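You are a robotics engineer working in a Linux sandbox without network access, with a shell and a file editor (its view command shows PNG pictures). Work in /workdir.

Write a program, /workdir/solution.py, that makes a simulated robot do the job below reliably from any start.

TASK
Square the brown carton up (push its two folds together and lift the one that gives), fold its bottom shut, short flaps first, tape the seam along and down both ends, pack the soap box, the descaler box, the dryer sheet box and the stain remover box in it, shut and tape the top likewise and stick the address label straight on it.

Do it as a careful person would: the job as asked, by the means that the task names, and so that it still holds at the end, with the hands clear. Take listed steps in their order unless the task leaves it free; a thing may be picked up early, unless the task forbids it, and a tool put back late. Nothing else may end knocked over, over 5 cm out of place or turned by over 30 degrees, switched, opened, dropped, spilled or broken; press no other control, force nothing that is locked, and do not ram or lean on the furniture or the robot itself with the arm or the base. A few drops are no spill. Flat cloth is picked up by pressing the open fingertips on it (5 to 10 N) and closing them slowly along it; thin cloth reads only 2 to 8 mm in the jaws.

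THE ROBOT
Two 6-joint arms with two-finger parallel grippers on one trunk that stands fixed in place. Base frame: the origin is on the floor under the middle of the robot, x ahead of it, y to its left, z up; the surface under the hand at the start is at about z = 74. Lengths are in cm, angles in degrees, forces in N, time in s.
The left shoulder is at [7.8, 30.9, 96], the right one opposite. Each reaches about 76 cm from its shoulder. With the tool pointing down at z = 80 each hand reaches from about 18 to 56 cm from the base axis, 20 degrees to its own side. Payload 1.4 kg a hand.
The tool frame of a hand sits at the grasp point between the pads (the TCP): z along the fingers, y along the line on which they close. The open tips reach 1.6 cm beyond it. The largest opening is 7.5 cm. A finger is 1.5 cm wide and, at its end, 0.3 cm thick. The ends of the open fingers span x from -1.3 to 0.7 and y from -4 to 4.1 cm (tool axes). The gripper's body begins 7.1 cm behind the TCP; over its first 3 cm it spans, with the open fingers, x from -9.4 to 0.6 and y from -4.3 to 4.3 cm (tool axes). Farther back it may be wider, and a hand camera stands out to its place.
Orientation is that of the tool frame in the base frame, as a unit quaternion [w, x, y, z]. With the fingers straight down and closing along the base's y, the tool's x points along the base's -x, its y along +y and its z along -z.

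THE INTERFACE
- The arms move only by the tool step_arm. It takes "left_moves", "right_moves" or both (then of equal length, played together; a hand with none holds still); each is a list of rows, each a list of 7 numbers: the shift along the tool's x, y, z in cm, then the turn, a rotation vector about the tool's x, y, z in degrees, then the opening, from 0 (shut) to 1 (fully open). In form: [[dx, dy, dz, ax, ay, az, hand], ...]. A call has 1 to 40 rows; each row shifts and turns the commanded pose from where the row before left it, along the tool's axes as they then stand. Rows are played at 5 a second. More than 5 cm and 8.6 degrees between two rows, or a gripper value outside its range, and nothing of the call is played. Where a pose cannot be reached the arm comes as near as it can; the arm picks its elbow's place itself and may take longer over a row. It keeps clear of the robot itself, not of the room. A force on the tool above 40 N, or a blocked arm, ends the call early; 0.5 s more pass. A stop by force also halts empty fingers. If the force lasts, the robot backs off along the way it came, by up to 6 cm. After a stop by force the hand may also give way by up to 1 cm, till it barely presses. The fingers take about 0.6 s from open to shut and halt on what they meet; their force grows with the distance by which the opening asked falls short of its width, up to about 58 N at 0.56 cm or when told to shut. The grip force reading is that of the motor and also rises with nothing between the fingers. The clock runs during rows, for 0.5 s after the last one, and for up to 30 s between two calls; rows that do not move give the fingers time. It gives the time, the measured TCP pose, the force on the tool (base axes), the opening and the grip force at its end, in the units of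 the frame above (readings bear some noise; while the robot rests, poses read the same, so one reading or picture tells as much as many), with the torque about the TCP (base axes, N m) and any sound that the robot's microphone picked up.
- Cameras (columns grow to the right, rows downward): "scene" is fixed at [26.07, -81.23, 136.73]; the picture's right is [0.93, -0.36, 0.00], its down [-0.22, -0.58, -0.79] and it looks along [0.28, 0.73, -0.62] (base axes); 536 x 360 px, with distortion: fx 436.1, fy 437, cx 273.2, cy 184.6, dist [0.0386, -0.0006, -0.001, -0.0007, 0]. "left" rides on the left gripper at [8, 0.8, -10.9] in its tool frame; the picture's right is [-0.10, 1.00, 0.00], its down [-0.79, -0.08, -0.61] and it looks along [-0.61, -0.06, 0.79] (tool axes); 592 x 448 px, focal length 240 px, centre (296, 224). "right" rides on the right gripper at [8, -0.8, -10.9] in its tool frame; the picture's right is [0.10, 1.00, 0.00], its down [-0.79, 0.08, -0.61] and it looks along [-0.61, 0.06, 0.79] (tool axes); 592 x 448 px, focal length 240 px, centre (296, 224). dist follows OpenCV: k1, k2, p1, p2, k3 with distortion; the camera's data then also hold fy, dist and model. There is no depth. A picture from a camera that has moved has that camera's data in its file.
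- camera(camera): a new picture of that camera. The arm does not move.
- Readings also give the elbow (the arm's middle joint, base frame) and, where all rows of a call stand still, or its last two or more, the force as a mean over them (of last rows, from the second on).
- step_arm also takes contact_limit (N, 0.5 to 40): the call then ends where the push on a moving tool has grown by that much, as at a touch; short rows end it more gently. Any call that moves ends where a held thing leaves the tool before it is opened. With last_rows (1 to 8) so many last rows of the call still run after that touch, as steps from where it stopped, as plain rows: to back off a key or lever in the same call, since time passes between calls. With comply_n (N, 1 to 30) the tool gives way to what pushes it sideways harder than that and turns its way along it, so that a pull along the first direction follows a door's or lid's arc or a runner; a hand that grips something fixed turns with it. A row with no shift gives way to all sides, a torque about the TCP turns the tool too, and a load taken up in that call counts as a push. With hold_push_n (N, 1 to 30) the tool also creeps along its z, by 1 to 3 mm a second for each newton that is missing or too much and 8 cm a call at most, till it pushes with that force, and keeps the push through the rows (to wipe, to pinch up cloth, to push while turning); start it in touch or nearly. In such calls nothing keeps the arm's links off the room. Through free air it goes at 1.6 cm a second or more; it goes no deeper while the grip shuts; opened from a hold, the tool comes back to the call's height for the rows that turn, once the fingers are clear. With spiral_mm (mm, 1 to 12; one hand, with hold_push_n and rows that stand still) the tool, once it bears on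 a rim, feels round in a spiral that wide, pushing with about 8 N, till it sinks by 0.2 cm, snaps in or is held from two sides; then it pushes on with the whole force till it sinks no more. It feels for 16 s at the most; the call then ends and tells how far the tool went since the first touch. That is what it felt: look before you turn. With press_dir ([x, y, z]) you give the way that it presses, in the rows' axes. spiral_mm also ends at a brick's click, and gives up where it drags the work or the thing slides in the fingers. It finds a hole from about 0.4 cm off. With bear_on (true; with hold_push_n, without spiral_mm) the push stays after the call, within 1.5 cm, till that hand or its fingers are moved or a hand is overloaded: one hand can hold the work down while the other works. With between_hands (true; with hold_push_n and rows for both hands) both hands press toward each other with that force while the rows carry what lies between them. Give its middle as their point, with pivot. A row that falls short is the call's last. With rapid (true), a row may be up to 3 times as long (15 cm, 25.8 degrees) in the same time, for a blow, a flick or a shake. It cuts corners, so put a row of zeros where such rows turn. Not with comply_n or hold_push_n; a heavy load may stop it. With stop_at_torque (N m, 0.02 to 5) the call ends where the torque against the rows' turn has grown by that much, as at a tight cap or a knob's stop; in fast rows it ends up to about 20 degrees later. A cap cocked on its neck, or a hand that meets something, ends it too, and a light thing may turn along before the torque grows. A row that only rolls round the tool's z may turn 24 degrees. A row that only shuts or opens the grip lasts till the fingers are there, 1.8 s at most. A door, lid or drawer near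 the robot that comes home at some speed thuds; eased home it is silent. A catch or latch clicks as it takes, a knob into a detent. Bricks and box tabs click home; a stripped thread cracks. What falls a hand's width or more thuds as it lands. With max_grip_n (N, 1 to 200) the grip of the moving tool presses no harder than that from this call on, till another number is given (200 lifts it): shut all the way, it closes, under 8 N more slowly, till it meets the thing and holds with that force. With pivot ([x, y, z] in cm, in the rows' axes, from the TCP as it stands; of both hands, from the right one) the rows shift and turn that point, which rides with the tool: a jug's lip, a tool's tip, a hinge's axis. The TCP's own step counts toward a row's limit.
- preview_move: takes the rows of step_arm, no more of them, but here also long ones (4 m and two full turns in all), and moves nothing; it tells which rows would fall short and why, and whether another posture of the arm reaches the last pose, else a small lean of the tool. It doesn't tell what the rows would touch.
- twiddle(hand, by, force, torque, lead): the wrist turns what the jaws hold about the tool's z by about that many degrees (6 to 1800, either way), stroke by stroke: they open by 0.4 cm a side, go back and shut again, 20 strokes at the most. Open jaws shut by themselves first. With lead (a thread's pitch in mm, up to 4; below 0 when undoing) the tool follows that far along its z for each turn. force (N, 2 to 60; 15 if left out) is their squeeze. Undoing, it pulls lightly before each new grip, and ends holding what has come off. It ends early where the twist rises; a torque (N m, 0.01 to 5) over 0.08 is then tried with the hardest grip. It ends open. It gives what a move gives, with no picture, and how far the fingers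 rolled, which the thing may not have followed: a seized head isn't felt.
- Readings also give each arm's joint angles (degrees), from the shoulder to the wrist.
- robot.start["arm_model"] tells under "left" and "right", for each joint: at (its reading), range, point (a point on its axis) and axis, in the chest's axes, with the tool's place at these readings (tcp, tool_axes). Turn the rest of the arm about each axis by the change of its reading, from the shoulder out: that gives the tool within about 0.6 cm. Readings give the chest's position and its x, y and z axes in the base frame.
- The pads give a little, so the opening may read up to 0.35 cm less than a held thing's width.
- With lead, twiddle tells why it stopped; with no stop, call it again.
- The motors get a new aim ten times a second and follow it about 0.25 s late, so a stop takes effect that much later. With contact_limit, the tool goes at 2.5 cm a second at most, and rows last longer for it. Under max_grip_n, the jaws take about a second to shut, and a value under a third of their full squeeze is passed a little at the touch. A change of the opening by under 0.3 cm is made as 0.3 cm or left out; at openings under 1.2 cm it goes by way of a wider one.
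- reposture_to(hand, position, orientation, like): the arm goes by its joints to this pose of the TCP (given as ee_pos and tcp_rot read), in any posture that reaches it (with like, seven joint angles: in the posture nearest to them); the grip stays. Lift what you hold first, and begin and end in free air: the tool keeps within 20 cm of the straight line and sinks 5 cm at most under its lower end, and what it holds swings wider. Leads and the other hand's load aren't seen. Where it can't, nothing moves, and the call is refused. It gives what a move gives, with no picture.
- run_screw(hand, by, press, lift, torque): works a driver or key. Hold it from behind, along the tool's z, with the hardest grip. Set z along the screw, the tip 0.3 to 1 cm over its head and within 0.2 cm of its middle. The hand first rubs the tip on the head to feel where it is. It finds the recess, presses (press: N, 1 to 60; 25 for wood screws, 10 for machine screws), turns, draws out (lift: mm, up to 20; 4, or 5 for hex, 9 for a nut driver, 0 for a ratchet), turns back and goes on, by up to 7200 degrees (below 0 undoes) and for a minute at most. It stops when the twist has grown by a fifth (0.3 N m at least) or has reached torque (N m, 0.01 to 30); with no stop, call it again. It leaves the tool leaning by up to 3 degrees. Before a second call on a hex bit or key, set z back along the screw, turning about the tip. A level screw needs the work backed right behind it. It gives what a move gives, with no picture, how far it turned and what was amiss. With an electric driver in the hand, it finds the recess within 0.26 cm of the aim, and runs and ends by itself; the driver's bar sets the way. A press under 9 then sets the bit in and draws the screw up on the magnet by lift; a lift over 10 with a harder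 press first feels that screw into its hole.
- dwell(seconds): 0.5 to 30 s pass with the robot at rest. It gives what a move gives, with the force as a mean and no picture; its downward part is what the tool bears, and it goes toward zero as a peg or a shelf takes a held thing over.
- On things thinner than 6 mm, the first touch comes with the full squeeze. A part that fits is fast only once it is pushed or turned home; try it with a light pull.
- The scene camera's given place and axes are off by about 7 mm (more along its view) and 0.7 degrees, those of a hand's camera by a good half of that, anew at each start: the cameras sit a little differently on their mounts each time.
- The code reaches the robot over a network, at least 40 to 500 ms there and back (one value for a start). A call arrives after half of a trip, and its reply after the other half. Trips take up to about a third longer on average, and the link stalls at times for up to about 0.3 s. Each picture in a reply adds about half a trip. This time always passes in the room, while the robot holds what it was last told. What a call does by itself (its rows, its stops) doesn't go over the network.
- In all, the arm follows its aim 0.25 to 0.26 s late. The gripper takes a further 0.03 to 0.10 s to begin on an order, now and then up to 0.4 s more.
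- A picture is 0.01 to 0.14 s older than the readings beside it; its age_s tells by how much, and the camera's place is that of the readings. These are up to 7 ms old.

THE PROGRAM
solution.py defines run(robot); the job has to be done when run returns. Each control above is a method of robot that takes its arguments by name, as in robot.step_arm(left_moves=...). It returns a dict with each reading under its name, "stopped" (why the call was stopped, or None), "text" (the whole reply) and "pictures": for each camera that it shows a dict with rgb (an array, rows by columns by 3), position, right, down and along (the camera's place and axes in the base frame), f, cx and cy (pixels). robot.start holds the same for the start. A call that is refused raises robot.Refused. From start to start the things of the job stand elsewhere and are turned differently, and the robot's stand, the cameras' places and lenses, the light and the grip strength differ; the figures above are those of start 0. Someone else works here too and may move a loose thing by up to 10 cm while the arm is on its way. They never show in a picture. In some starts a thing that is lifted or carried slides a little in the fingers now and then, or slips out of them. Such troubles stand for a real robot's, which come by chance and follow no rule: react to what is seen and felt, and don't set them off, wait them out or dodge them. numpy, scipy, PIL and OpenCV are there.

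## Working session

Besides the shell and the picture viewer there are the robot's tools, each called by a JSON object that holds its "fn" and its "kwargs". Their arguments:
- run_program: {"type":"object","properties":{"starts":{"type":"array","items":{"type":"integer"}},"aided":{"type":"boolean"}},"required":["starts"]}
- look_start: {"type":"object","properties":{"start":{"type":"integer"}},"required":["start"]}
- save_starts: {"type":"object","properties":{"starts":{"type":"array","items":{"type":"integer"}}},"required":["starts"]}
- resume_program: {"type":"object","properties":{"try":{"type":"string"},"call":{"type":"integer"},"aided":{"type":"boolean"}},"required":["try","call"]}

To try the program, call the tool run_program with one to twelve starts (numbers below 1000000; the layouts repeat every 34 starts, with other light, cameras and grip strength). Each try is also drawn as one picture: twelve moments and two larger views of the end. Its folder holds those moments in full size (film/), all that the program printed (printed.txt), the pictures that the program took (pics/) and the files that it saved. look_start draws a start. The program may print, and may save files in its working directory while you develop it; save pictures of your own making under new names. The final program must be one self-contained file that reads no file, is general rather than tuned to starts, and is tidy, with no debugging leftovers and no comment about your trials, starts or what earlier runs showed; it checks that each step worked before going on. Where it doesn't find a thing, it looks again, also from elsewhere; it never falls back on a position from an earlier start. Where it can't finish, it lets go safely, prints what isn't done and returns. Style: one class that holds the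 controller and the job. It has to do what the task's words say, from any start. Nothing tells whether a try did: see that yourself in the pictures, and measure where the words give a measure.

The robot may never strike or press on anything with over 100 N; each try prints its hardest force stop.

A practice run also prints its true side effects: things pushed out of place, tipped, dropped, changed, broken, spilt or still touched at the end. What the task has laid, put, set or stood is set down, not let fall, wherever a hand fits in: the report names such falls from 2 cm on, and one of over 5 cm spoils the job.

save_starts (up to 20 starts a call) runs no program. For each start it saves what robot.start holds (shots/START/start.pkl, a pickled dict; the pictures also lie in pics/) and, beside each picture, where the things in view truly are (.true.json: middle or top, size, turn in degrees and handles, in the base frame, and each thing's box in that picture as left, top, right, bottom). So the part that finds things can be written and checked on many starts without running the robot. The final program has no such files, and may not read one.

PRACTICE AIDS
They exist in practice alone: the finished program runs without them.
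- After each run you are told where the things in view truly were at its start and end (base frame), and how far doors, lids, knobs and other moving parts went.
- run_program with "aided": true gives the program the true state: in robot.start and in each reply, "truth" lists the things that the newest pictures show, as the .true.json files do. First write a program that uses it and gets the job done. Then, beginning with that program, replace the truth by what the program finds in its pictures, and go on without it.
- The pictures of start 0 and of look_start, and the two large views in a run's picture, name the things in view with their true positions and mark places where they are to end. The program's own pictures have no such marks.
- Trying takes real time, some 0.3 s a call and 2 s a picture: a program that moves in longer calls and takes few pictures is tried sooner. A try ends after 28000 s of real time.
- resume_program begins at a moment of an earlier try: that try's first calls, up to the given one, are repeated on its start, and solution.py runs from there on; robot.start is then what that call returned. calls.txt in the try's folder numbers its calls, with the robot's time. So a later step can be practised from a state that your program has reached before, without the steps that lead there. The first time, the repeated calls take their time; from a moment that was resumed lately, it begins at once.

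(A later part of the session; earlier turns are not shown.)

```bash
cd /workdir; sed -n 1,420p src/e_job.py
```

```text
    # ------------------------------------------------------------------ the carton's state

    def choose_spot(self):
        """Where the carton is worked on: in reach of both hands, on the table and clear of the gun."""
        self.spot = (np.clip(self.table_edge + 12, 41, 45), np.clip(self.gun[1] + 19.5, -21, -16))
        self.lying_spot = (np.clip(self.table_edge + 21, 42, 46), -16)
        self.folding_spot = (max(self.table_edge + 9.5, 39), -13, FOLD_YAW)

    def set_carton(self, centre=None, axes=None, skew=None, upper=None, lower=None):
        """Note the carton's pose, its skew from square and the flap angles at its two ends."""
        for name, value in (('centre', centre), ('axes', axes), ('skew', skew), ('upper', upper), ('lower', lower)):
            if value is not None:
                setattr(self, name, value)
        high, low = (HALF_HIGH + 0.3 + FLAP * max(0, cos(min(flaps))) for flaps in (self.upper, self.lower))
        half = vec(HALF_LONG + 0.2 + HALF_SHORT * abs(sin(self.skew)), HALF_SHORT * cos(self.skew) + 0.3, (high + low) / 2)
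        self.obstacles['carton'] = (self.centre + self.axes[:, 2] * (high - low) / 2, self.axes, half)

    def at(self, u, v, w):
        """A point of the carton, measured from the middle between the upper short flaps' hinges."""
        return self.centre + self.axes @ vec(u + v * sin(self.skew), v * cos(self.skew), w + SHORT_HINGE)

    def choose(self, hand, options, poses, ignore=(), room=1.5):
        """Of the (cost, option) pairs, the best one whose poses (tip, axes, opening) are in reach and clear."""
        best, best_cost = None, np.inf
        for cost, option in sorted(options, key=lambda pair: pair[0]):
            trouble = 0
            for p, axes, opening in poses(option):
                q, margin = inverse(hand, p - axes @ TIP, axes)
                gap = self.clearance(hand, q, opening, ignore) if margin > 2 else -np.inf
                trouble = max(trouble, 0.015 * max(0, 18 - margin)**2 + 3 * max(0, room - gap)**2)
                if cost + trouble >= best_cost:
                    break
            else:
                best, best_cost = option, cost + trouble
        self.chosen_cost = best_cost
        return best

    def need(self, hand, *choice, **how):
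        option = self.choose(hand, *choice, **how)
        if option is None:
            raise RuntimeError(f'the place is out of the {hand} hand\'s reach')
        return option

    # ------------------------------------------------------------------ squaring up

    def square_up(self):
        for spread in (1.45, 1.0, 1.9, 0.6, 1.45, 2.3):
            if self.open_tube(spread):
                return
            self.find_flat_carton()
        raise RuntimeError('the folds did not give')

    def open_tube(self, spread):
        """Push the folds together, lift the right one and bend the creases past square."""
        frame, left_fold = self.fold_frame()

        def place(x, y, z):
            return left_fold + frame @ vec(x, y, z)

        options = [(0.1 * abs(x) + 0.04 * abs(tilt - 35) + 0.05 * abs(ahead), (x, rot(X, -tilt) @ down(0, ahead)))
                   for x in (0, -1.5, 1.5, -3, 3) for tilt in (35, 28, 42) for ahead in (0, 10, -10)]
        x, left_tool = self.need(LEFT, options, lambda o: [(place(o[0], y, 0.3), frame @ o[1], 0) for y in (0, 1.5)], ('carton', 'table', 'arm'))
        options = [(0.1 * ahead + 0.3 * (25 - tilt), rot(X, tilt) @ down(0, ahead)) for tilt in (25, 20, 15) for ahead in (0, 8, 16, 24, 32)]
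        right_tool = self.need(RIGHT, options, lambda tool: [(place(x / 2, y, z), frame @ tool, 0.2) for y, z in ((-38, 6), (-37, 1), (-24, 16))],
                               ('carton', 'table', 'arm'), 0.5)
        corner = TIP + (spread / 2 + 0.3) * Y
        seam = (spread + 0.6) * right_tool[2, 1]

        def left(y, force):
            return pushing(LEFT, place(x, y, 0.2), frame @ left_tool, frame @ force)

        def right(y, z, force):
            p, axes = pushing(RIGHT, place(x / 2, y, z), frame @ right_tool, frame @ force, point=corner)
            return p + axes @ (TIP - corner), axes

        self.travel(RIGHT, place(x / 2, -37.7, 6), frame @ right_tool, spread / 7.5, corner)
        self.travel(LEFT, place(x, 1.5, 6), frame @ left_tool, 0)
        planned = left_fold
        if not self.see_folds():
            return False
        frame, left_fold = self.fold_frame()
        if norm(left_fold - planned) > 3:
            return False
        self.move([left(1.5, Z), left(1.5, -6 * Z)], [right(-37.7, seam + 1, ZERO), right(-37.7, seam, -6 * Z)], step=1, wait=1)
        self.feel_table(LEFT)
        self.feel_table(RIGHT)
        self.move(left(0, -2 * Y - 5 * Z), right(-35.8, seam, 4 * Y - 4 * Z), step=0.5, wait=2)
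        start, contact = frame.T @ (self.tip(LEFT) - left_fold), frame.T @ (self.tip(RIGHT, corner) - left_fold)
        span = norm(contact - start)

        def arc(angle, force, radius=15):
            p = contact + vec(0, 15 - radius * cos(angle), radius * sin(angle) - 15 * sin(2))
            return p[1], p[2], force * (start - p) * vec(0, 1, 1) / norm(start - p)

        # Each stage: the angles with their forces, and how much nearer the tips may then be.
        for steps, least, most in (([(2, 12)], -1, 1.5), ([(2, 27)], -1, 2), ([(6, 27), (12, 27)], -1, 2.5), ([(20, 22), (32, 15)], 0.6, 4)):
            self.move([left(start[1], (2 - force) * Y - 4 * Z) for _, force in steps], [right(*arc(*s)) for s in steps], step=1, wait=2)
            if not least < span - norm(self.tip(RIGHT, corner) - self.tip(LEFT)) < most:
                self.leave_folds()
                return False
        steps = [(45, 8), (60, 4), (75, 2), (90, 1), (105, 1), (118, 1)]
        self.move([left(start[1], -force * Y - 3 * Z) for _, force in steps], [right(*arc(a, f, 14.5)) for a, f in steps], step=1.2, wait=1)
        aside = self.need(LEFT, [(0.1 * back, place(x - back, 14, 12)) for back in (0, 4, 8, 12, 16)],
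                          lambda p: [(p, frame @ left_tool, 0)], ('carton', 'arm'))
        self.move(left=[(place(x, 5, 6), frame @ left_tool), (aside, None)])
        self.move(right=[right(*arc(a, 0, 14)[:2], -3 * Z) for a in (126, 134, 140)], step=1, wait=10)
        self.move(right=[right(*arc(a, 0, 14.8)) for a in range(130, 49, -10)], step=1.5)
        self.set_carton(place(0, -12, HALF_SHORT), skew=12)
        self.move(right=(self.tip(RIGHT) + frame @ vec(0, -4, 2), None))
        self.see_carton(skews=(0, -12, 12, 24))
        return True

    def fold_frame(self):
        """Axes of the flat carton, y towards its left fold, and the middle of that fold."""
        frame = rot(Z, heading(self.axes[:, 0]) - 90)
        return frame, vec(*self.centre[:2], TABLE) + sum(CREASES) * frame[:, 1]

    def leave_folds(self):
        outward = self.axes[:, 0]
        self.move(*[[(self.tip(hand) + side * outward + rise * Z, self.pose(hand)[1]) for rise in (0, 8)]
                    for hand, side in ((LEFT, 1), (RIGHT, -1))], step=1.5)

    def bring_to_work_spot(self):
        """Slide the lying tube, held low between the fingertips, to the free part of the table."""
        yaw, foot = heading(self.axes[:, 0]), HALF_SHORT * sin(self.skew)
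        start, goal = vec(*self.centre[:2], TABLE + 1.6) + self.axes[:, 0] * foot, vec(*self.lying_spot, TABLE + 1.6)
        if norm(goal - start) > 2.5 or abs(yaw - FOLD_YAW) > 5:
            self.carry([(start + (goal - start) * t, yaw + (FOLD_YAW - yaw) * t, 0, 5) for t in (0, 0.33, 0.67, 1)], self.skew)
            self.set_carton(vec(goal[0], goal[1] - foot, self.centre[2]), rot(Z, FOLD_YAW) @ rot(X, -90))
            self.see_carton()

    def stand_up(self):
        """Lift the lying tube by its upper bottom flap and stand it on its other end."""
        frame = rot(Z, heading(self.axes[:, 0]) - 90)
        reach = HALF_HIGH + FLAP
        pivot = vec(*self.centre[:2], TABLE) + frame @ vec(reach, -1, 0)
        edge = vec(-2 * reach, 0, 2 * HALF_SHORT * cos(self.skew) - 0.2)

        def tool(pitch):
            return frame @ rot(Y, pitch - 90) @ down(90, 33)

        def scoop(pitch):
            opening = 1 - pitch / 50
            return (pivot + frame @ (rot(Y, pitch) @ edge + rot(Y, 45) @ vec(3.7, 0, 3.75 * opening)), tool(45), opening)

        first = scoop(0)[0] - 1.2 * Z
        self.travel(RIGHT, first + vec(-8, -1.5, 3.5), tool(45), 1)
        self.move(right=[(first + vec(-5.5, -1, 2.5), None), (first, None)], step=1.5)
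        self.move(right=[scoop(pitch) for pitch in range(5, 46, 5)], step=2, wait=1)
        self.grip(RIGHT, 0)
        if not 0.15 < self.gap(RIGHT) < 0.6:
            raise RuntimeError('the flap was missed')
        held = scoop(45)[0]
        self.set_carton(vec(*self.folding_spot[:2], TABLE + reach), rot(Z, FOLD_YAW))
        end = self.at(CREASES[1] * sin(self.skew) - 1, -7.5, 4)
        self.move(right=[(held + vec(-3, 0, 2), tool(53)), (end + vec(-2, 0, 3.5), tool(75)),
                         (end + 1.5 * Z, self.axes @ down(0, 33))], step=1.5, turn=4, wait=1)
        self.move(right=(end, None), step=1, wait=1)
        self.leave_far_flap()
        self.see_carton()

    # ------------------------------------------------------------------ folding

    def fold(self, hand, hinge, inward, tool, end, hold, force=2.5, ease=9.5):
        """Push a flap over with the fingertips, following it round, while the other hand holds the carton.

        tool(angle) gives the hand's axes and its place along the hinge, hold(angle) the other hand's
        place, axes and moment. Easing off now and then lets a flap that rubs square the tube.
        """
        other, along, radius, pad = OTHER[hand], np.cross(Z, inward), 5.9, 0.5
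        angle = eased = stalls = radial_fix = side_fix = 0
        hold_fix = ZERO

        def ray(a):
            return inward * sin(a) + Z * cos(a)

        def aim(a, push):
            p = hinge + ray(a) * radius - ray(a + 90) * pad + along * side
            goal, r = pushing(hand, p, axes, push, max_lag=9)
            return p, (goal + ray(a) * radial_fix + along * side_fix, r, 0)

        while angle < end - 4:
            target = min(end, angle + (10 if angle < 30 else 18))
            axes, side = tool(target)
            push = force * ray((angle + target) / 2 + 90)
            p, goal = aim(target, push)
            held, held_axes, moment = hold(target)
            reaction = -push * vec(1, 1, 0)
            p_other, r_other = pushing(other, held, held_axes, reaction - 2 * Z * (angle > 30), np.cross(p - held, reaction) + moment)
            ways = {hand: goal, other: (p_other + hold_fix, r_other, 0)}
            if not self.move(**ways, step=1.2, turn=5, wait=1):
                force -= 3
            drift = (self.tip(other) - held) * vec(1, 1, 0)
            hold_fix = hold_fix - 0.6 * drift
            d = self.tip(hand) - hinge - drift
            found_radius = np.sqrt(max(1, (d @ inward)**2 + d[2]**2 - pad**2))
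            found = heading((d[2], d @ inward)) + heading((found_radius, pad))
            force = np.clip(force + 2 * np.radians(target - found) * radius, 0, 12)
            radial_fix = np.clip(radial_fix + 0.6 * (radius - found_radius), -1.5, 1.5)
            side_fix += 0.5 * (side - d @ along)
            self.trace(f'fold t{target:.0f} a{found:.0f} r{found_radius:.1f} f{force:.1f}')
            stalls = stalls + 1 if found < angle + 3 else 0
            angle = max(found, 0)
            if stalls >= 6 or found_radius < 3.6:
                return False
            if force > ease and angle > max(30, eased + 8):
                eased, force = angle, force - 2
                self.move(**{**ways, hand: aim(angle, 2 * inward)[1]}, step=2, wait=2)
        return True

    def far_flap_grip(self, angle, u=7.3):
        """Where the left hand pinches the far flap, near its left end."""
        flap = self.axes @ rot(X, -angle)
        return self.at(0, -7.5, 0.35) + flap @ vec(u, -0.15, 4), flap @ down(180, 75)

    def far_flap_angle(self):
        normal = self.axes.T @ self.pose(LEFT)[1][:, 1]
        return wrap(-heading(normal[1:]), 180)

    def pinch_far_flap(self):
        """Take the far flap with the right hand and bring the carton to where its flaps are folded."""
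        for attempt in range(3):
            p, axes = self.at(-5, -7.5, 4), self.axes @ down(0, 33)
            self.travel(RIGHT, p - 6 * axes[:, 2], self.axes @ rot(X, -12 * (self.lower == SHUT)) @ down(0, 33), 0.7)
            self.move(right=(p, axes), step=1.5, wait=1)
            self.grip(RIGHT, 0, max_grip_n=200)
            if 0.15 < self.gap(RIGHT) < 0.6:
                break
            self.leave_far_flap()
            self.see_carton()
        else:
            raise RuntimeError('the far flap was missed')
        x, y, yaw = self.folding_spot
        self.set_carton(vec(x, y, self.centre[2]) + rot(Z, yaw) @ X * CREASES[1] * sin(self.skew), rot(Z, yaw))
        # The open tube hangs just clear of the table, so that it is free to square itself.
        p = self.at(-5, -7.5, 4 + 0.3 * (self.lower != SHUT))
        axes, aim = self.axes @ rot(X, 2) @ down(0, 33), p
        for attempt in range(3):
            self.move(right=(aim, axes), step=1, turn=3, wait=1)
            error = (p - self.tip(RIGHT)) * vec(1, 1, 0)
            if norm(error) < 0.4:
                break
            aim = aim + error
        self.move(right=(p - 0.3 * self.axes[:, 1], axes), step=1, wait=1)
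        self.see_carton([LEFT])

    def leave_far_flap(self):
        self.grip(RIGHT, 0.6)
        self.move(right=(self.tip(RIGHT) - 6 * self.pose(RIGHT)[1][:, 2], None))

    def lean_tube(self):
        """Set the creases so that the open tube leans against the push that will fold its left flap."""
        for extra in (14, 24, 34):
            if 12 < self.skew < 32:
                return
            start, corner = self.skew, self.at(HALF_LONG, -7.5, 5)
            reach = np.clip(start + extra * np.sign(20 - start) + (20 - start) / 0.55, -30, 65)

            def astride(skew, rise=0):
                turned = self.axes @ rot(Z, -skew)
                return corner + 10.5 * turned[:, 1] + rise * Z, turned @ down(-90, 20)

            self.travel(LEFT, *astride(start, 5), 0.6)
            self.move(left=[astride(start), (None, None, 0.12)], step=1.5, wait=2)
            self.move(left=[astride(skew) for skew in np.linspace(start, reach, 5)], step=1, turn=5, wait=4)
            self.move(left=[astride(skew) for skew in np.linspace(reach, 20, 3)] + [(None, None, 0.7)], step=1.5, wait=2)
            self.move(left=astride(20, 5))
            self.set_carton(self.centre + self.axes @ vec(sin(18) - sin(start), cos(18) - cos(start), 0) * CREASES[1], skew=18)
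            self.see_carton([LEFT], (0, -10, 10))

    def fold_left_flap(self):
        """Push the left flap over close to the far wall, which the right hand holds."""
        lever, skew = max(1.9, 0.11 * self.skew), self.skew
        held, g = (*self.aim(RIGHT)[:2], ZERO), self.axes

        def tool(a):
            return g @ down(200, np.interp(a, (25, 70), (52, 33))), np.interp(a, (58, 90), (7.5 - lever, 3.2))

        self.travel(LEFT, self.at(17, lever - 6, 7), tool(0)[0], 0)
        self.move(left=pushing(LEFT, self.at(11.3, lever - 7.5, 5.9), tool(0)[0], -g[:, 0]), step=1.2, wait=1)
        self.set_carton(self.centre + g @ vec(-sin(skew), 1 - cos(skew), 0) * CREASES[1], skew=0)
        if self.fold(LEFT, self.at(HALF_LONG, 0, 0), -g[:, 0], tool, 125, lambda a: held):
            self.move(left=[(self.at(7, 1, 3), tool(0)[0]), (self.at(15, 0, 7), None)], right=held[:2])
            self.set_carton(upper=(69, 0, 0, 0))
            return True
        self.move(left=[(self.tip(LEFT) + 3 * g[:, 0] + Z, tool(0)[0]), (self.at(17, -3, 7), None)], right=held[:2])
        self.leave_far_flap()
        self.see_carton(skews=(0, -12, 12, 24))
        return False

    def fold_flaps(self):
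        """Fold the short flaps, then crease the long ones over them."""
        for attempt in range(3):
            self.pinch_far_flap()
            if self.lower != SHUT:
                self.lean_tube()
            held = self.tip(RIGHT)
            if self.fold_left_flap():
                break
        else:
            raise RuntimeError('the left flap stuck')
        g, at = self.axes, self.at
        u, v = g[:, 0], g[:, 1]
        self.move(left=[(*self.far_flap_grip(0, 15), 0.6), self.far_flap_grip(0)], wait=1)
        self.move(left=(None, None, 0), right=(None, None, 0.5), wait=3, max_grip_n=200)
        if not 0.15 < self.gap(LEFT) < 0.6:
            raise RuntimeError('the far flap was missed')

        def right_tool(a):
            return (g @ down(np.interp(a, (40, 80), (-30, -8)), np.interp(a, (25, 70), (50, 36))),
                    np.interp(a, (40, 90), (-3, 0.6)))

        self.move(right=[(held + 2 * Z - u, g @ down(-15, 30)), (held + 5 * Z - 3 * u, g @ down(-35, 35)),
                         (at(-14, -4, 8.5), g @ down(-35, 50), 0), (at(-11.8, -3, 5.9), None)])
        if not self.fold(RIGHT, at(-HALF_LONG, 0, 0), u, right_tool, 112, lambda a: (*self.far_flap_grip(0), ZERO)):
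            raise RuntimeError('the right flap stuck')

        def roll(angle, moment):
            return pushing(LEFT, *self.far_flap_grip(angle), -4 * Z, -u * moment)

        def press(along, height, force=0):
            return pushing(RIGHT, at(along, 0.6, height), g @ down(-8, 36), -force * Z)

        def near_tool(a):
            return g @ down(-75, np.interp(a, (30, 80), (50, 35))), 0

        def giving_way(a):
            angle = np.interp(a, (35, 65), (64, 42))
            return (*self.far_flap_grip(angle), -u * (angle - 35))

        # The far flap, tipped a little, keeps one short flap down while the other is pressed.
        end = -1
        for attempt in range(5):
            self.move(left=roll(47 if attempt else 20, 42), step=1, turn=4, wait=1)
            self.trace(f'tipped {self.far_flap_angle():.0f}')
            if self.far_flap_angle() > 36 and self.gap(LEFT) < 0.6:
                break
            if attempt:
                self.move(left=roll(22, 42), step=1, turn=4)
            self.move(right=[press(5.2 * end, 3.5), press(-5.2 * end, 3.5), press(-5.2 * end, -0.5, 6)], step=2, wait=1)
            end = -end
        else:
            raise RuntimeError('the far flap stuck')
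        self.move(right=[press(5.2 * end, 3), (at(0, 2, 9), g @ down(-30, 40))], step=2)
        self.move(left=roll(64, 42), right=[(at(1, 10, 10), near_tool(0)[0]), (at(2, 9, 6.7), None)], turn=4)
        if not self.fold(RIGHT, at(2, 7.5, 0.35), -v, near_tool, 88, giving_way, force=4, ease=20):
            raise RuntimeError('the near flap stuck')
        self.move(left=self.far_flap_grip(36), right=[(at(2, 2, 2), near_tool(90)[0]), (at(0, 5, 6), None), (at(-3, 8, 9), None)])
        self.set_carton(upper=(86, 86, 36, 44))

    def turn_for_taping(self):
        """Turn the carton by its far flap, so that each hand has its own side of the seam."""
        self.travel(RIGHT, vec(self.spot[0] - 6, self.spot[1] - 20, 99), down(20, 35), 1)
        start, yaw = self.centre, heading(self.axes[:, 0])
        goal = vec(self.spot[0] + 1, self.spot[1], start[2])
        way = []
        for t in (0.25, 0.5, 0.75, 1):
            self.set_carton(start + (goal - start) * t, rot(Z, yaw + (TAPE_YAW - yaw) * t))
            way.append(self.far_flap_grip(36))
        self.move(left=way, step=1.5, turn=4, wait=2)
        self.grip(LEFT, 0.4)
        self.move(left=[self.far_flap_grip(36, 14), (self.at(18, -6, 8), None)])
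        self.see_carton()

    # ------------------------------------------------------------------ taping

    def set_gun(self, x, y, yaw):
        """Note where the gun's roll lies and the heading from its handle to its head."""
        self.gun = vec(x, y, yaw)
        for name, (middle, half) in GUN_PARTS.items():
            self.obstacles[name] = (*self.on_gun(middle), half)

    def on_gun(self, point, axes=np.eye(3), pose=None):
        """A point and axes of the lying gun, in the base frame."""
        x, y, yaw = self.gun if pose is None else pose
        return vec(x, y, TABLE + GUN_HEIGHT) + rot(Z, yaw) @ (point - ROLL), rot(Z, yaw) @ axes

    def grasp_gun(self, grip):
        p, axes = self.on_gun(*grip)
        self.travel(RIGHT, p - 10 * axes[:, 2], axes, 1)
        self.see_gun()
        p, axes = self.on_gun(*grip)
        self.move(right=[(p - 6 * axes[:, 2], axes), (p, None)], step=1.5, wait=1)
        self.grip(RIGHT, 0)
        if not 1.7 < self.gap(RIGHT) < 2.7:
            raise RuntimeError('the tape gun was missed')

    def release_gun(self):
        self.grip(RIGHT, 1)
        self.move(right=(self.tip(RIGHT) - 10 * self.aim(RIGHT)[1][:, 2], None))

    def slide_gun(self, goal):
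        """Slide the gun, lying on the table, to this pose."""
        def poses(grip):
            return [(*self.on_gun(*grip, pose), 1) for pose in (self.gun, goal)]

        grip = self.choose(RIGHT, [(0.3 * (4 - x) + 0.08 * abs(tilt - 35), (vec(x, 0, -2 + 0.02 * (tilt - 35)), down(0, tilt)))
                                   for x in (4, 2, 0, -2) for tilt in (35, 25, 45, 55)], poses, ignore=(*GUN_PARTS, 'table', 'arm'))
        if grip is None:
            raise RuntimeError('the tape gun is out of reach')
        self.grasp_gun(grip)
        way = []
        for pose in np.linspace(self.gun, goal, 4):
            self.set_gun(*pose)
            p, axes = self.on_gun(*grip)
            way.append(pushing(RIGHT, p + 0.2 * Z, axes, 3 * Z, rot(Z, pose[2]) @ Y * -2.5 * (GUN_MASS_CENTRE[0] - grip[0][0])))
        self.move(right=way + [self.on_gun(*grip)], step=1, turn=4, wait=1)
        self.release_gun()

    def gun_rest(self):
        """The nearest pose in which the gun can be taken from the head's side, as it is held for taping."""
        roll, options = self.on_gun(ROLL)[0], []
        for shift in (vec(x, y, 0) for x in (0, -3, -6, -9, -12) for y in (0, -3, 3, 6, 9)):
            if roll[0] + shift[0] > self.table_edge + 9 and box_distance(roll + shift, self.obstacles['carton']) > 8.5:
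                options += [(0.15 * norm(shift) + 0.04 * turn + 2 * bool(turn or shift.any()), self.gun + shift + turn * Z)
                            for turn in range(0, 61, 6)]

        def poses(pose):
            p, axes = self.on_gun(*GUN_GRIP, pose)
```

```bash
cd /workdir; sed -n 420,823p src/e_job.py
```

```text
            p, axes = self.on_gun(*GUN_GRIP, pose)
            return [(p, axes, 1), (p + 12 * Z, axes, 1)]

        pose = self.choose(RIGHT, options, poses, ignore=(*GUN_PARTS, 'table', 'arm'))
        return self.gun if pose is None else pose

    def gun_aim(self, roller, gun_axes, force=ZERO, borne=1):
        """Aim for the roller of the held gun; the hand bears this share of its weight."""
        axes = gun_axes @ self.held_gun.T
        weight = Z * GUN_WEIGHT * borne
        return pushing(RIGHT, roller, axes, force + weight, np.cross(gun_axes @ (GUN_MASS_CENTRE - ROLLER), weight), self.roller)

    def take_gun(self):
        rest = self.gun_rest()
        if norm(rest - self.gun) > 1:
            self.slide_gun(rest)
        self.grasp_gun(GUN_GRIP)
        self.held_gun = GUN_GRIP[1].T
        self.roller = self.held_gun @ (ROLLER - GUN_GRIP[0]) + TIP
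        resting, frame = self.on_gun(ROLLER)
        self.move(right=[self.gun_aim(resting + Z * z, frame) for z in (2, 12)], point=self.roller, step=2)
        for name in GUN_PARTS:
            del self.obstacles[name]
        self.load[RIGHT] = np.column_stack([(GUN_BALLS[:, :3] - ROLLER) @ self.held_gun.T + self.roller, GUN_BALLS[:, 3]])

    def put_gun_down(self):
        resting, frame = self.on_gun(ROLLER)
        self.travel(RIGHT, *self.gun_aim(resting + 12 * Z, frame), point=self.roller, speed=0.7)
        self.move(right=self.gun_aim(resting + 2 * Z, frame), point=self.roller, step=2)
        self.move(right=[self.gun_aim(resting + 0.5 * Z, frame), self.gun_aim(resting, frame, borne=0)], point=self.roller, step=0.5, wait=2)
        self.load[RIGHT] = np.zeros((0, 4))
        self.set_gun(*self.gun)
        self.release_gun()

    def roll(self, *way):
        """Lead the roller through (u, w, lean, push along u, push down), making good what the tape holds back."""
        for u, w, lean, along, onto in way:
            goal, push = self.at(u, 0, LID + w), self.axes[:, 0] * along - Z * onto
            free = np.eye(3) - np.outer(push, push) / max(push @ push, 1e-9)
            self.drag = free @ self.drag
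            for attempt in range(3):
                aim = self.gun_aim(goal + self.drag, working_gun(heading(self.axes[:, 0]), lean), push)
                self.move(right=aim, point=self.roller, step=0.8, wait=1)
                error = free @ (goal - self.tip(RIGHT, self.roller))
                self.drag = np.clip(self.drag + 0.7 * error, -3, 3)
                if norm(error) < 0.6:
                    break

    def tape_seam(self):
        """Roll tape up the right end, along the seam and down the left end."""
        self.take_gun()
        wall, self.drag = HALF_LONG + 1.45, ZERO
        self.travel(RIGHT, *self.gun_aim(self.at(-wall - 5, 0, -4), working_gun(heading(self.axes[:, 0]), 10)),
                    point=self.roller, speed=0.7)
        across = self.axes @ down(180, 42)
        self.travel(LEFT, self.at(8, 0, 10), across, 1)
        self.move(left=[(self.at(6, 0, 6.6), None), (self.at(6, 0, 3.6), None),
                        (*pushing(LEFT, self.at(6, 0, 0.9), across, -15 * Z - 3 * self.axes[:, 0], max_lag=11), 0.4)], step=1, wait=2)
        self.set_carton(upper=SHUT)
        self.see_seam()
        self.roll((-wall - 1, -4.5, 10, 0, 0), (-wall, -4.5, 10, 5.5, 0), (-wall, -3, 14, 5.5, 0), (-wall, -1.5, 18, 5.5, 0), (-wall, -1, 20, 1, 0),
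                  (-wall, 2.2, 25, 0, 0), (-9.8, 2.2, 25, 0, 0), (-9.8, 1.3, 25, 0, 4), (-7.5, 1.3, 25, 0, 6), (-5, 1.3, 25, 0, 6))
        self.move(left=[(self.at(6, 0, 1.2), across), (self.at(9, 0, 2.4), None), (self.at(17, -2, 3.5), None, 0)], step=2)
        beside = self.axes @ down(132, 60, -60)
        self.travel(LEFT, self.at(7, -5.6, 4), beside)
        self.move(left=[(self.at(7, -5.6, 1.5), None), pushing(LEFT, self.at(7, -5.6, 0.8), beside, -12 * Z, max_lag=11)], step=1, wait=1)
        self.roll((-1, 1.3, 36, 0, 6), (3, 1.3, 44, 0, 6), (7, 1.3, 48, 0, 6), (10, 1.3, 48, 0, 5),
                  (wall + 0.7, 1, 48, 0, 0), (wall + 0.7, -1.2, 48, 0, 0),
                  (wall, -1.2, 48, -5.5, 0), (wall, -2.5, 48, -5.5, 0), (wall, -3.8, 48, -5.5, 0), (wall, -5, 48, -5.5, 0))
        self.drag = ZERO
        self.roll((wall, -5, 48, -1, 0), (wall + 2, -5, 48, 0, 0), (wall + 10, -4, 42, 0, 0), (wall + 7, 2, 40, 0, 0), (wall - 2, 5, 35, 0, 0))
        self.move(left=[(self.at(7, -5.6, 2.6), beside), (self.at(12, -10, 6), None)])
        self.put_gun_down()

    # ------------------------------------------------------------------ turning over

    def carry(self, way, overhang=0):
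        """Take the carton between the fingertips, by its short walls, and lead it through the states
        (middle between the tips, yaw, turn of the hands about that line, squeeze, push down)."""
        sides, tools, fix = {LEFT: 1, RIGHT: -1}, {}, {LEFT: ZERO, RIGHT: ZERO}

        def place(hand, middle, yaw, out=0):
            return middle + rot(Z, yaw) @ X * sides[hand] * (HALF_LONG + 0.7 + out) + Z * max(0, 1.5 * (out - 1.5))

        def hold(hand, tool, middle, yaw, turn, squeeze=0, weight=0, out=0):
            p, axes = place(hand, middle, yaw, out), rot(Z, yaw) @ rot(X, turn) @ tool
            if squeeze:
                p, axes = pushing(hand, p, axes, -rot(Z, yaw) @ X * sides[hand] * squeeze - Z * weight / 2, max_lag=12)
            return p + fix[hand] * bool(squeeze), axes, 0

        def go(*states, wait=0):
            self.move(**{hand: [hold(hand, tools[hand], *state) for state in states] for hand in sides}, step=1, turn=4, wait=wait)
            middle, yaw = states[-1][:2]
            for hand in sides:
                error = place(hand, middle, yaw) - self.tip(hand)
                fix[hand] = np.clip(fix[hand] + 0.5 * rot(Z, yaw) @ (error @ rot(Z, yaw) * vec(0, 1, 1)), -2, 2)

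        first, last = (*way[0][:3], 0, 0), (*way[-1][:3], 0, 0)
        for hand, side in sides.items():
            options = [(0.05 * abs(lean - 42) + 0.03 * abs(ahead) + 0.02 * abs(roll),
                        rot(Y, side * (lean - 0.7 * side * overhang)) @ rot(X, -ahead) @ down(-90, 0, roll))
                       for lean in (42, 34, 50, 58) for ahead in (0, 15, -15, 30, 45, 60) for roll in (0, -25, 25, -50, 50)]
            tests = [(*first, 4), (*last, 4)] + way[::-1]
            tools[hand] = self.choose(hand, options, lambda tool: (hold(hand, tool, *state) for state in tests),
                                      ignore=('carton', 'arm'), room=min(2.5, way[0][0][2] - TABLE - 0.3))
            if tools[hand] is None:
                raise RuntimeError(f'the {hand} hand cannot reach the side of the carton')
        for hand in sides:
            self.travel(hand, *hold(hand, tools[hand], *first, 4))
        go((*first, 1.5), first, (*first[:3], 2), wait=1)
        for state in way:
            go(state, wait=1)
        go(last, (*last, 1.5), (*last, 4))

    def shift(self, place, yaw, height):
        """Set the carton down at another place and heading, holding it at this height."""
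        start, end, start_yaw = vec(*self.centre[:2], TABLE + height), vec(*place, TABLE + height), heading(self.axes[:, 0])
        way = [(start + (end - start) * t + Z * lift, start_yaw + (yaw - start_yaw) * t, 0, 6)
               for t, lift in ((0, 0), (0.05, 0.7), (0.5, 0.7), (1, 0.7), (1, 0))]
        self.carry(way)
        self.set_carton(vec(*place, self.centre[2]), rot(Z, yaw - start_yaw) @ self.axes)
        self.see_carton()

    def quarter_turn(self, arm):
        """Turn the carton away from the robot, held at its centre of mass, which lies at arm from its far edge."""
        yaw, landed = heading(self.axes[:, 0]), rot(Y, 90) @ arm
        start = self.centre + 1.1 * self.axes[:, 2]
        start[2] = TABLE + arm[2]
        edge = vec(self.spot[0] + 2 - landed[0], self.spot[1], TABLE)
        way = [(start, yaw, -54, 4), (start, yaw, -54, 7)]
        for angle in (0, 20, 40, 60, 75, 90):
            ray = rot(Y, angle) @ arm
            middle = edge + vec(max(ray[0], (rot(Y, 60) @ arm)[0]), 0, ray[2] + 1.2 * (angle < 70))
            way.append((middle, FOLD_YAW, min(1.2 * angle, 72) - 54, 7, 2 * (angle > 70)))
        self.carry(way)
        return middle

    def turn_over(self):
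        """Turn the carton twice by a quarter, so that its open end is up."""
        high, wide = 11.5, HALF_SHORT + 0.2
        self.shift((self.spot[0] - 2, self.spot[1]), FOLD_YAW, high)
        middle = self.quarter_turn(vec(-wide, 0, high))
        self.set_carton(middle + 1.1 * X, rot(Z, FOLD_YAW) @ rot(X, -90), upper=OPEN, lower=SHUT)
        self.see_carton()
        middle = self.quarter_turn(vec(high - 2 * HALF_HIGH - FLAP - 0.2, 0, wide))
        self.set_carton(middle - 1.1 * Z, rot(Z, FOLD_YAW))
        self.see_carton()

    # ------------------------------------------------------------------ the boxes

    def set_box(self, name, place, yaw, size=None):
        if size is not None:
            self.sizes[name] = size
        self.obstacles[name] = (vec(*place[:2], TABLE + self.sizes[name][2] / 2), rot(Z, yaw), self.sizes[name] / 2)

    def box_grips(self, packing):
        """Ways to take a box: (cost, (tip's place along the box, tilt, its heading, misalignment, lean across))."""
        if packing:
            return [(0, (-2.3, -23, turn, 0, 0)) for turn in (0, 180)]
        return [(0.03 * abs(tilt - 10) + 0.3 * abs(along) + 0.004 * skew**2 + 0.008 * lean**2, (along, tilt, turn, skew, lean))
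                for along in (0.5, -1.5, 2) for tilt in (10, 25, 40, 53) for turn in (0, 180)
                for skew in (0, 15, -15, 30, -30) for lean in (0, 12, -12, 24, -24)]

    def box_poses(self, name, centre, frame, grip):
        """Tip poses above and at a box, and the box's pose in the hand once the jaws have aligned it."""
        along, tilt, turn, skew, lean = grip
        _, width, height = self.sizes[name]
        held = frame @ rot(Z, turn + skew) @ rot(X, lean)
        axes = held @ down(0, tilt)
        rise = max(1.6, height - 2, 0.6 + 0.03 * tilt) + 0.02 * abs(lean)
        tip = centre + frame @ rot(Z, turn) @ X * along + Z * (rise - height / 2)
        opening = min(1, (width + 2.2 + 0.06 * (abs(skew) + abs(lean))) / 7.5)
        back = Z * 7 if tilt < 30 else Z * 5 - 4 * axes[:, 2]
        return [(tip + back, axes, opening), (tip, axes, opening)], (axes.T @ (centre - tip) * vec(1, 0, 1), axes.T @ held)

    def plan_grasp(self, hand, name, packing=False, pose=None):
        centre, frame = pose or self.obstacles[name][:2]
        return self.choose(hand, self.box_grips(packing), lambda grip: self.box_poses(name, centre, frame, grip)[0][::-1],
                           ignore=(name, 'arm'), room=0.6)

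    def take_box(self, hand, name, packing=False):
        """Grasp and lift a box. Returns its pose in the hand, or None if that did not work."""
        for look in range(3):
            grip = self.plan_grasp(hand, name, packing)
            if grip is None:
                return None
            planned = self.obstacles[name][0]
            above, _ = self.box_poses(name, *self.obstacles[name][:2], grip)[0]
            self.travel(hand, above[0] + 3 * Z, *above[1:])
            self.see_box(hand, name)
            if norm(self.obstacles[name][0] - planned) < 2:
                break
        grip = self.plan_grasp(hand, name, packing) or grip
        (above, at), (offset, turn) = self.box_poses(name, *self.obstacles[name][:2], grip)
        self.move(**{hand: [above, at]}, step=1.5, wait=1)
        self.grip(hand, 0, max_grip_n=BOX_GRIP)
        self.move(**{hand: (at[0] + 8 * Z, None)}, step=2)
        if abs(self.gap(hand) - self.sizes[name][1]) > 0.7:
            if self.reading[hand + '_gripper_force'] > 4 and self.gap(hand) > 1:
                self.move(**{hand: (at[0], None)}, step=2)
            self.grip(hand, 1)
            self.move(**{hand: above[:2]}, step=2)
            return None
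        del self.obstacles[name]
        self.load[hand] = np.array([[*(TIP + offset + turn[:, 0] * side * 2), 3.2] for side in (-1, 1)])
        return offset, turn

    def drop_pose(self, held, centre, frame, opening=0):
        axes = frame @ held[1].T
        return centre - axes @ held[0], axes, opening

    def let_go(self, hand, name, spare):
        self.load[hand] = np.zeros((0, 4))
        self.move(**{hand: (None, None, (self.sizes[name][1] + spare) / 7.5)}, wait=3)

    def move_box(self, hand, name, places):
        """Take a box to the best of the (cost, (x, y, yaw)) places that is free."""
        held = self.take_box(hand, name)
        if held is None:
            return False
        height, opening = TABLE + self.sizes[name][2] / 2 + 0.3, min(1, (self.sizes[name][1] + 2) / 7.5)

        def poses(place):
            return [self.drop_pose(held, vec(*place[:2], height + rise), rot(Z, place[2]), opening) for rise in (0, 7)]

        place = self.choose(hand, [(cost, (x, y, yaw + turn)) for cost, (x, y, yaw) in places for turn in (0, 180)],
                            poses, ignore=('table', 'arm'), room=1)
        if place is None:
            raise RuntimeError(f'there is no free place for the {name}')
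        at, above = poses(place)
        self.travel(hand, *above[:2])
        self.move(**{hand: at[:2]}, step=1.5, wait=1)
        self.let_go(hand, name, 2)
        self.set_box(name, place, place[2])
        self.move(**{hand: (above[0] + 2 * Z, None)}, step=2)
        return True

    def outline_of(self, name, pose=None):
        """Points round a box's foot."""
        centre, axes = pose or self.obstacles[name][:2]
        return centre + (FOOT * self.sizes[name] / 2) @ axes.T

    def needed_space(self):
        """Blocks of the space in which the carton is squared up, moved and turned."""
        yaw, u = heading(self.axes[:, 0]), self.axes[:, 0]
        start, goal = vec(*self.centre[:2], TABLE) + 7.5 * u, vec(*self.spot, TABLE)
        space = [(start + 13 * u, rot(Z, yaw), vec(4.5, 5, 9))] + [(goal, rot(Z, a), vec(12.5, 10, 9)) for a in (FOLD_YAW, TAPE_YAW)]
        space.append((vec(*self.folding_spot[:2], TABLE), rot(Z, FOLD_YAW), vec(14.5, 10, 9)))
        for t in np.linspace(0, 1, 5):
            middle, frame = start + (vec(*self.lying_spot, TABLE) - start) * t, rot(Z, yaw + (FOLD_YAW - yaw) * t)
            space += [(middle, frame, vec(11.5, 13.4, 9)), (middle + 13 * frame[:, 0], frame, vec(4.5, 4.5, 9))]
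        return space

    def free_places(self, name, xs, ys, yaws, keep_off=()):
        """(cost, place) for the places on the bare table that leave room round the box."""
        places, others = [], [box for other, box in self.obstacles.items() if other != name]
        for place in ((x, y, yaw) for x in xs for y in ys for yaw in yaws if x > self.table_edge + 5):
            foot = self.outline_of(name, (vec(*place[:2], TABLE + 0.5), rot(Z, place[2])))
            room = box_distance(foot, *others).min()
            if room > 1.5 and foot[:, 0].min() > self.table_edge + 1 and (not keep_off or box_distance(foot, *keep_off).min() > 1):
                places.append((0.6 * max(0, 4 - room)**2 + 0.3 * max(0, self.table_edge + 9 - place[0]), place))
        return places

    def grasp_cost(self, hand, name, packing=False, pose=None):
        self.plan_grasp(hand, name, packing, pose)
        return self.chosen_cost

    def clear_space(self):
        """Set aside the boxes that are in the way, or that the standing carton would put out of reach."""
        space, flat = self.needed_space(), self.obstacles['carton']
        standing = (vec(*self.spot, TABLE + 9), np.eye(3), vec(8, 11, 9))
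        for attempt in range(16):
            self.obstacles['carton'] = standing
            waiting = [name for name in BOXES if box_distance(self.outline_of(name), *space).min() < 0
                       or (self.obstacles[name][0][1] < 0 and min(self.grasp_cost(hand, name) for hand in OTHER) > 6)]
            self.obstacles['carton'] = flat
            if not waiting:
                return
            cost, hand, name = min((self.grasp_cost(hand, name) + 4 * (hand == RIGHT), hand, name) for hand in OTHER for name in waiting)
            here = self.obstacles[name][0]
            places = self.free_places(name, range(26, 58, 3), range(-2, 40, 3), range(-60, 61, 30), space)
            self.fetch(hand, name, lambda: self.move_box(hand, name, [(cost + 0.03 * norm(place[:2] - here[:2]), place) for cost, place in places]))
        raise RuntimeError('the boxes could not be set aside')

    def fetch(self, hand, name, action):
        """Do something with a box; if it has left the fingers on the way, find it again."""
        self.park(OTHER[hand])
        try:
            action()
        except RuntimeError:
            if len(self.load[hand]) == 0 or self.gap(hand) > 3:
                raise
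            self.load[hand] = np.zeros((0, 4))
            self.grip(hand, 1)
            self.find_box(name)

    def handover_places(self, name):
        """Places beside the carton from which the right hand can take a box for packing."""
        places = []
        for cost, place in self.free_places(name, range(26, 53, 3), range(-6, 10, 3), (-30, -45, -15, 0, 15)):
            pose = (vec(*place[:2], TABLE + self.sizes[name][2] / 2), rot(Z, place[2]))
            if self.grasp_cost(RIGHT, name, True, pose) < 2.5:
                places.append((cost + self.chosen_cost + 0.05 * abs(place[1]), place))
        return places

    def put_in(self, name, end, side):
        """Lower a box into one quarter of the carton, the hand leaning towards the carton's middle."""
        held = self.take_box(RIGHT, name, packing=True)
        if held is None:
            return
        _, width, height = self.sizes[name]
        along = self.axes @ rot(Z, 90 + 90 * end)

        def pose(u, v, rise, lean):
            frame = along @ rot(X, -lean * side * end)
            corner = self.centre + self.axes @ vec(u * end, v * side, 0)
            corner[2] = TABLE + FLOOR + rise
            return self.drop_pose(held, corner + frame @ vec(0, -side * end * width / 2, height / 2), frame)[:2]

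        edge, lean = (0.2, 2) if side > 0 else (1.4, 20)
        way = [pose(3.2, -width / 2, 18.5, -14 * side), pose(3.2, 0.8 * (side > 0) - width / 2, 8, -3 * side), pose(5.1, edge, 5, lean), pose(5.1, edge, 0.4, lean)]
        self.travel(RIGHT, *way[0])
        self.move(right=way[1:], step=1.2, turn=5, wait=1)
        self.let_go(RIGHT, name, 0.9)
        self.move(right=way[-2::-1], step=1.5, turn=5)
        self.see_carton()

    def pack(self):
        slots = dict(zip(BOXES, [(1, -1), (1, 1), (-1, -1), (-1, 1)]))
        for attempt in range(30):
            waiting = [name for name in BOXES if name in self.obstacles]
            if not waiting:
                return
            ready = [name for name in waiting if self.obstacles[name][0][1] < 12 and self.grasp_cost(RIGHT, name, True) < 4]
            if ready:
                self.fetch(RIGHT, ready[0], lambda: self.put_in(ready[0], *slots[ready[0]]))
                continue
            cost, hand, name = min((self.grasp_cost(hand, name) + 4 * (hand == RIGHT) + 0.5 * waiting.index(name), hand, name)
                                   for hand in OTHER for name in waiting)
            self.fetch(hand, name, lambda: self.move_box(hand, name, self.handover_places(name)))
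        raise RuntimeError('not all boxes could be packed')

    def park(self, hand):
        p, axes = PARKED[hand]
        if norm(self.tip(hand) - p) > 3:
            self.travel(hand, p, axes, 1)

    # ------------------------------------------------------------------ the label

    def set_label(self, x, y, yaw):
        self.label = (vec(x, y, TABLE + LABEL_HEIGHT), yaw)
        self.obstacles['feeder'] = (self.label[0] + rot(Z, yaw) @ FEEDER[0], rot(Z, yaw), FEEDER[1])

    def take_label(self):
        """Pinch the end of the label that stands out of the feeder and peel it off."""
        centre, yaw = self.label
        frame, laid = rot(Z, yaw), self.axes @ rot(Z, 180)
        edge = centre - frame @ X * (LABEL[0] / 2 - 1.6)
        goal = self.at(LABEL[0] / 2 - 1.6, LABEL_SIDE, LID + 1)
        options = [(0.1 * abs(pitch - 25) + 0.05 * abs(swing), rot(Y, pitch) @ rot(Z, swing) @ down(0, 90, roll))
                   for pitch in (25, 32, 40, 50) for swing in (0, 20, -20, 40, -40) for roll in (90, -90)]

        def poses(tool):
            return [(edge, frame @ tool, 0.45), (edge - 4 * (frame @ tool)[:, 2], frame @ tool, 0.45), (goal, laid @ tool, 0)]

        self.label_tool = self.choose(LEFT, options, poses, ignore=('feeder', 'carton', 'arm'))
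        at, before, _ = poses(self.label_tool)
        self.travel(LEFT, *before)
        self.see_label()
        self.move(left=at, step=1, wait=1)
        self.grip(LEFT, 0, max_grip_n=200)
        self.move(left=[(edge + frame @ vec(*step), None) for step in ((-1, 0, 1), (-4, 0, 3), (-9, 0, 10))], step=1)
        self.load[LEFT] = np.array([[*(TIP + self.label_tool.T @ vec(*p)), 3.8] for p in ((3, 0, -1.5), (6, 0, -4.5))])

    def stick_label(self):
        """Let the label's free end down on the lid, lay the rest and press it on all over."""
        axes, free = self.axes @ rot(Z, 180) @ self.label_tool, LABEL[0] - 1.6

        def held(rise, back=0):
            return self.at(np.sqrt(free**2 - min(rise, 7)**2) - LABEL[0] / 2 + back, LABEL_SIDE, LID + rise), axes

        options = [(0.02 * abs(tilt - 30) + 0.01 * abs(yaw + 30), self.axes @ down(yaw, tilt))
                   for tilt in (15, 30, 45) for yaw in range(-120, 1, 30)]
        tool = self.choose(RIGHT, options, lambda axes: [(self.at(u, LABEL_SIDE, w), axes, 0) for u, w in ((-13, 6), (5, 1))],
                           ignore=('carton', 'arm'))

        def dab(u, v, opening):
            above = (self.at(u, LABEL_SIDE + v, LID + 1.3), tool, opening)
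            return [above, (*pushing(RIGHT, self.at(u, LABEL_SIDE + v, LID + 0.1), tool, -7 * Z), opening)] + [(None, None)] * 2 + [above]

        self.travel(RIGHT, self.at(-13, LABEL_SIDE, 6), tool, 0)
        self.travel(LEFT, *held(11))
        self.load[LEFT] = np.zeros((0, 4))
        self.move(left=[held(rise) for rise in (7, 5.5, 4, 2.5, 1.5)], step=0.8, wait=1)
        self.move(right=[(self.at(-5, LABEL_SIDE, 4), None)] + dab(-4.8, 0, 0) + dab(-3.2, 0, 0) + dab(-1.6, 0, 0)[:-1], step=1)
        self.move(left=(*held(1.6), 0.2), wait=2)
        self.move(left=[held(1.6, 3), held(3, 8)], step=1)
        self.move(left=held(8, 14))
        self.move(right=dab(-1.6, 0, 0)[-1:] + [p for u in np.arange(0, 5, 1.6) for p in dab(u, 0, 0)], step=1.2)
        self.move(right=(self.at(-12, LABEL_SIDE, 10), None))

    def return_gun(self):
        if abs(self.gun_home[2] - self.gun[2]) > 8 or norm((self.gun_home - self.gun)[:2]) > 2:
            self.slide_gun(self.gun_home)
```

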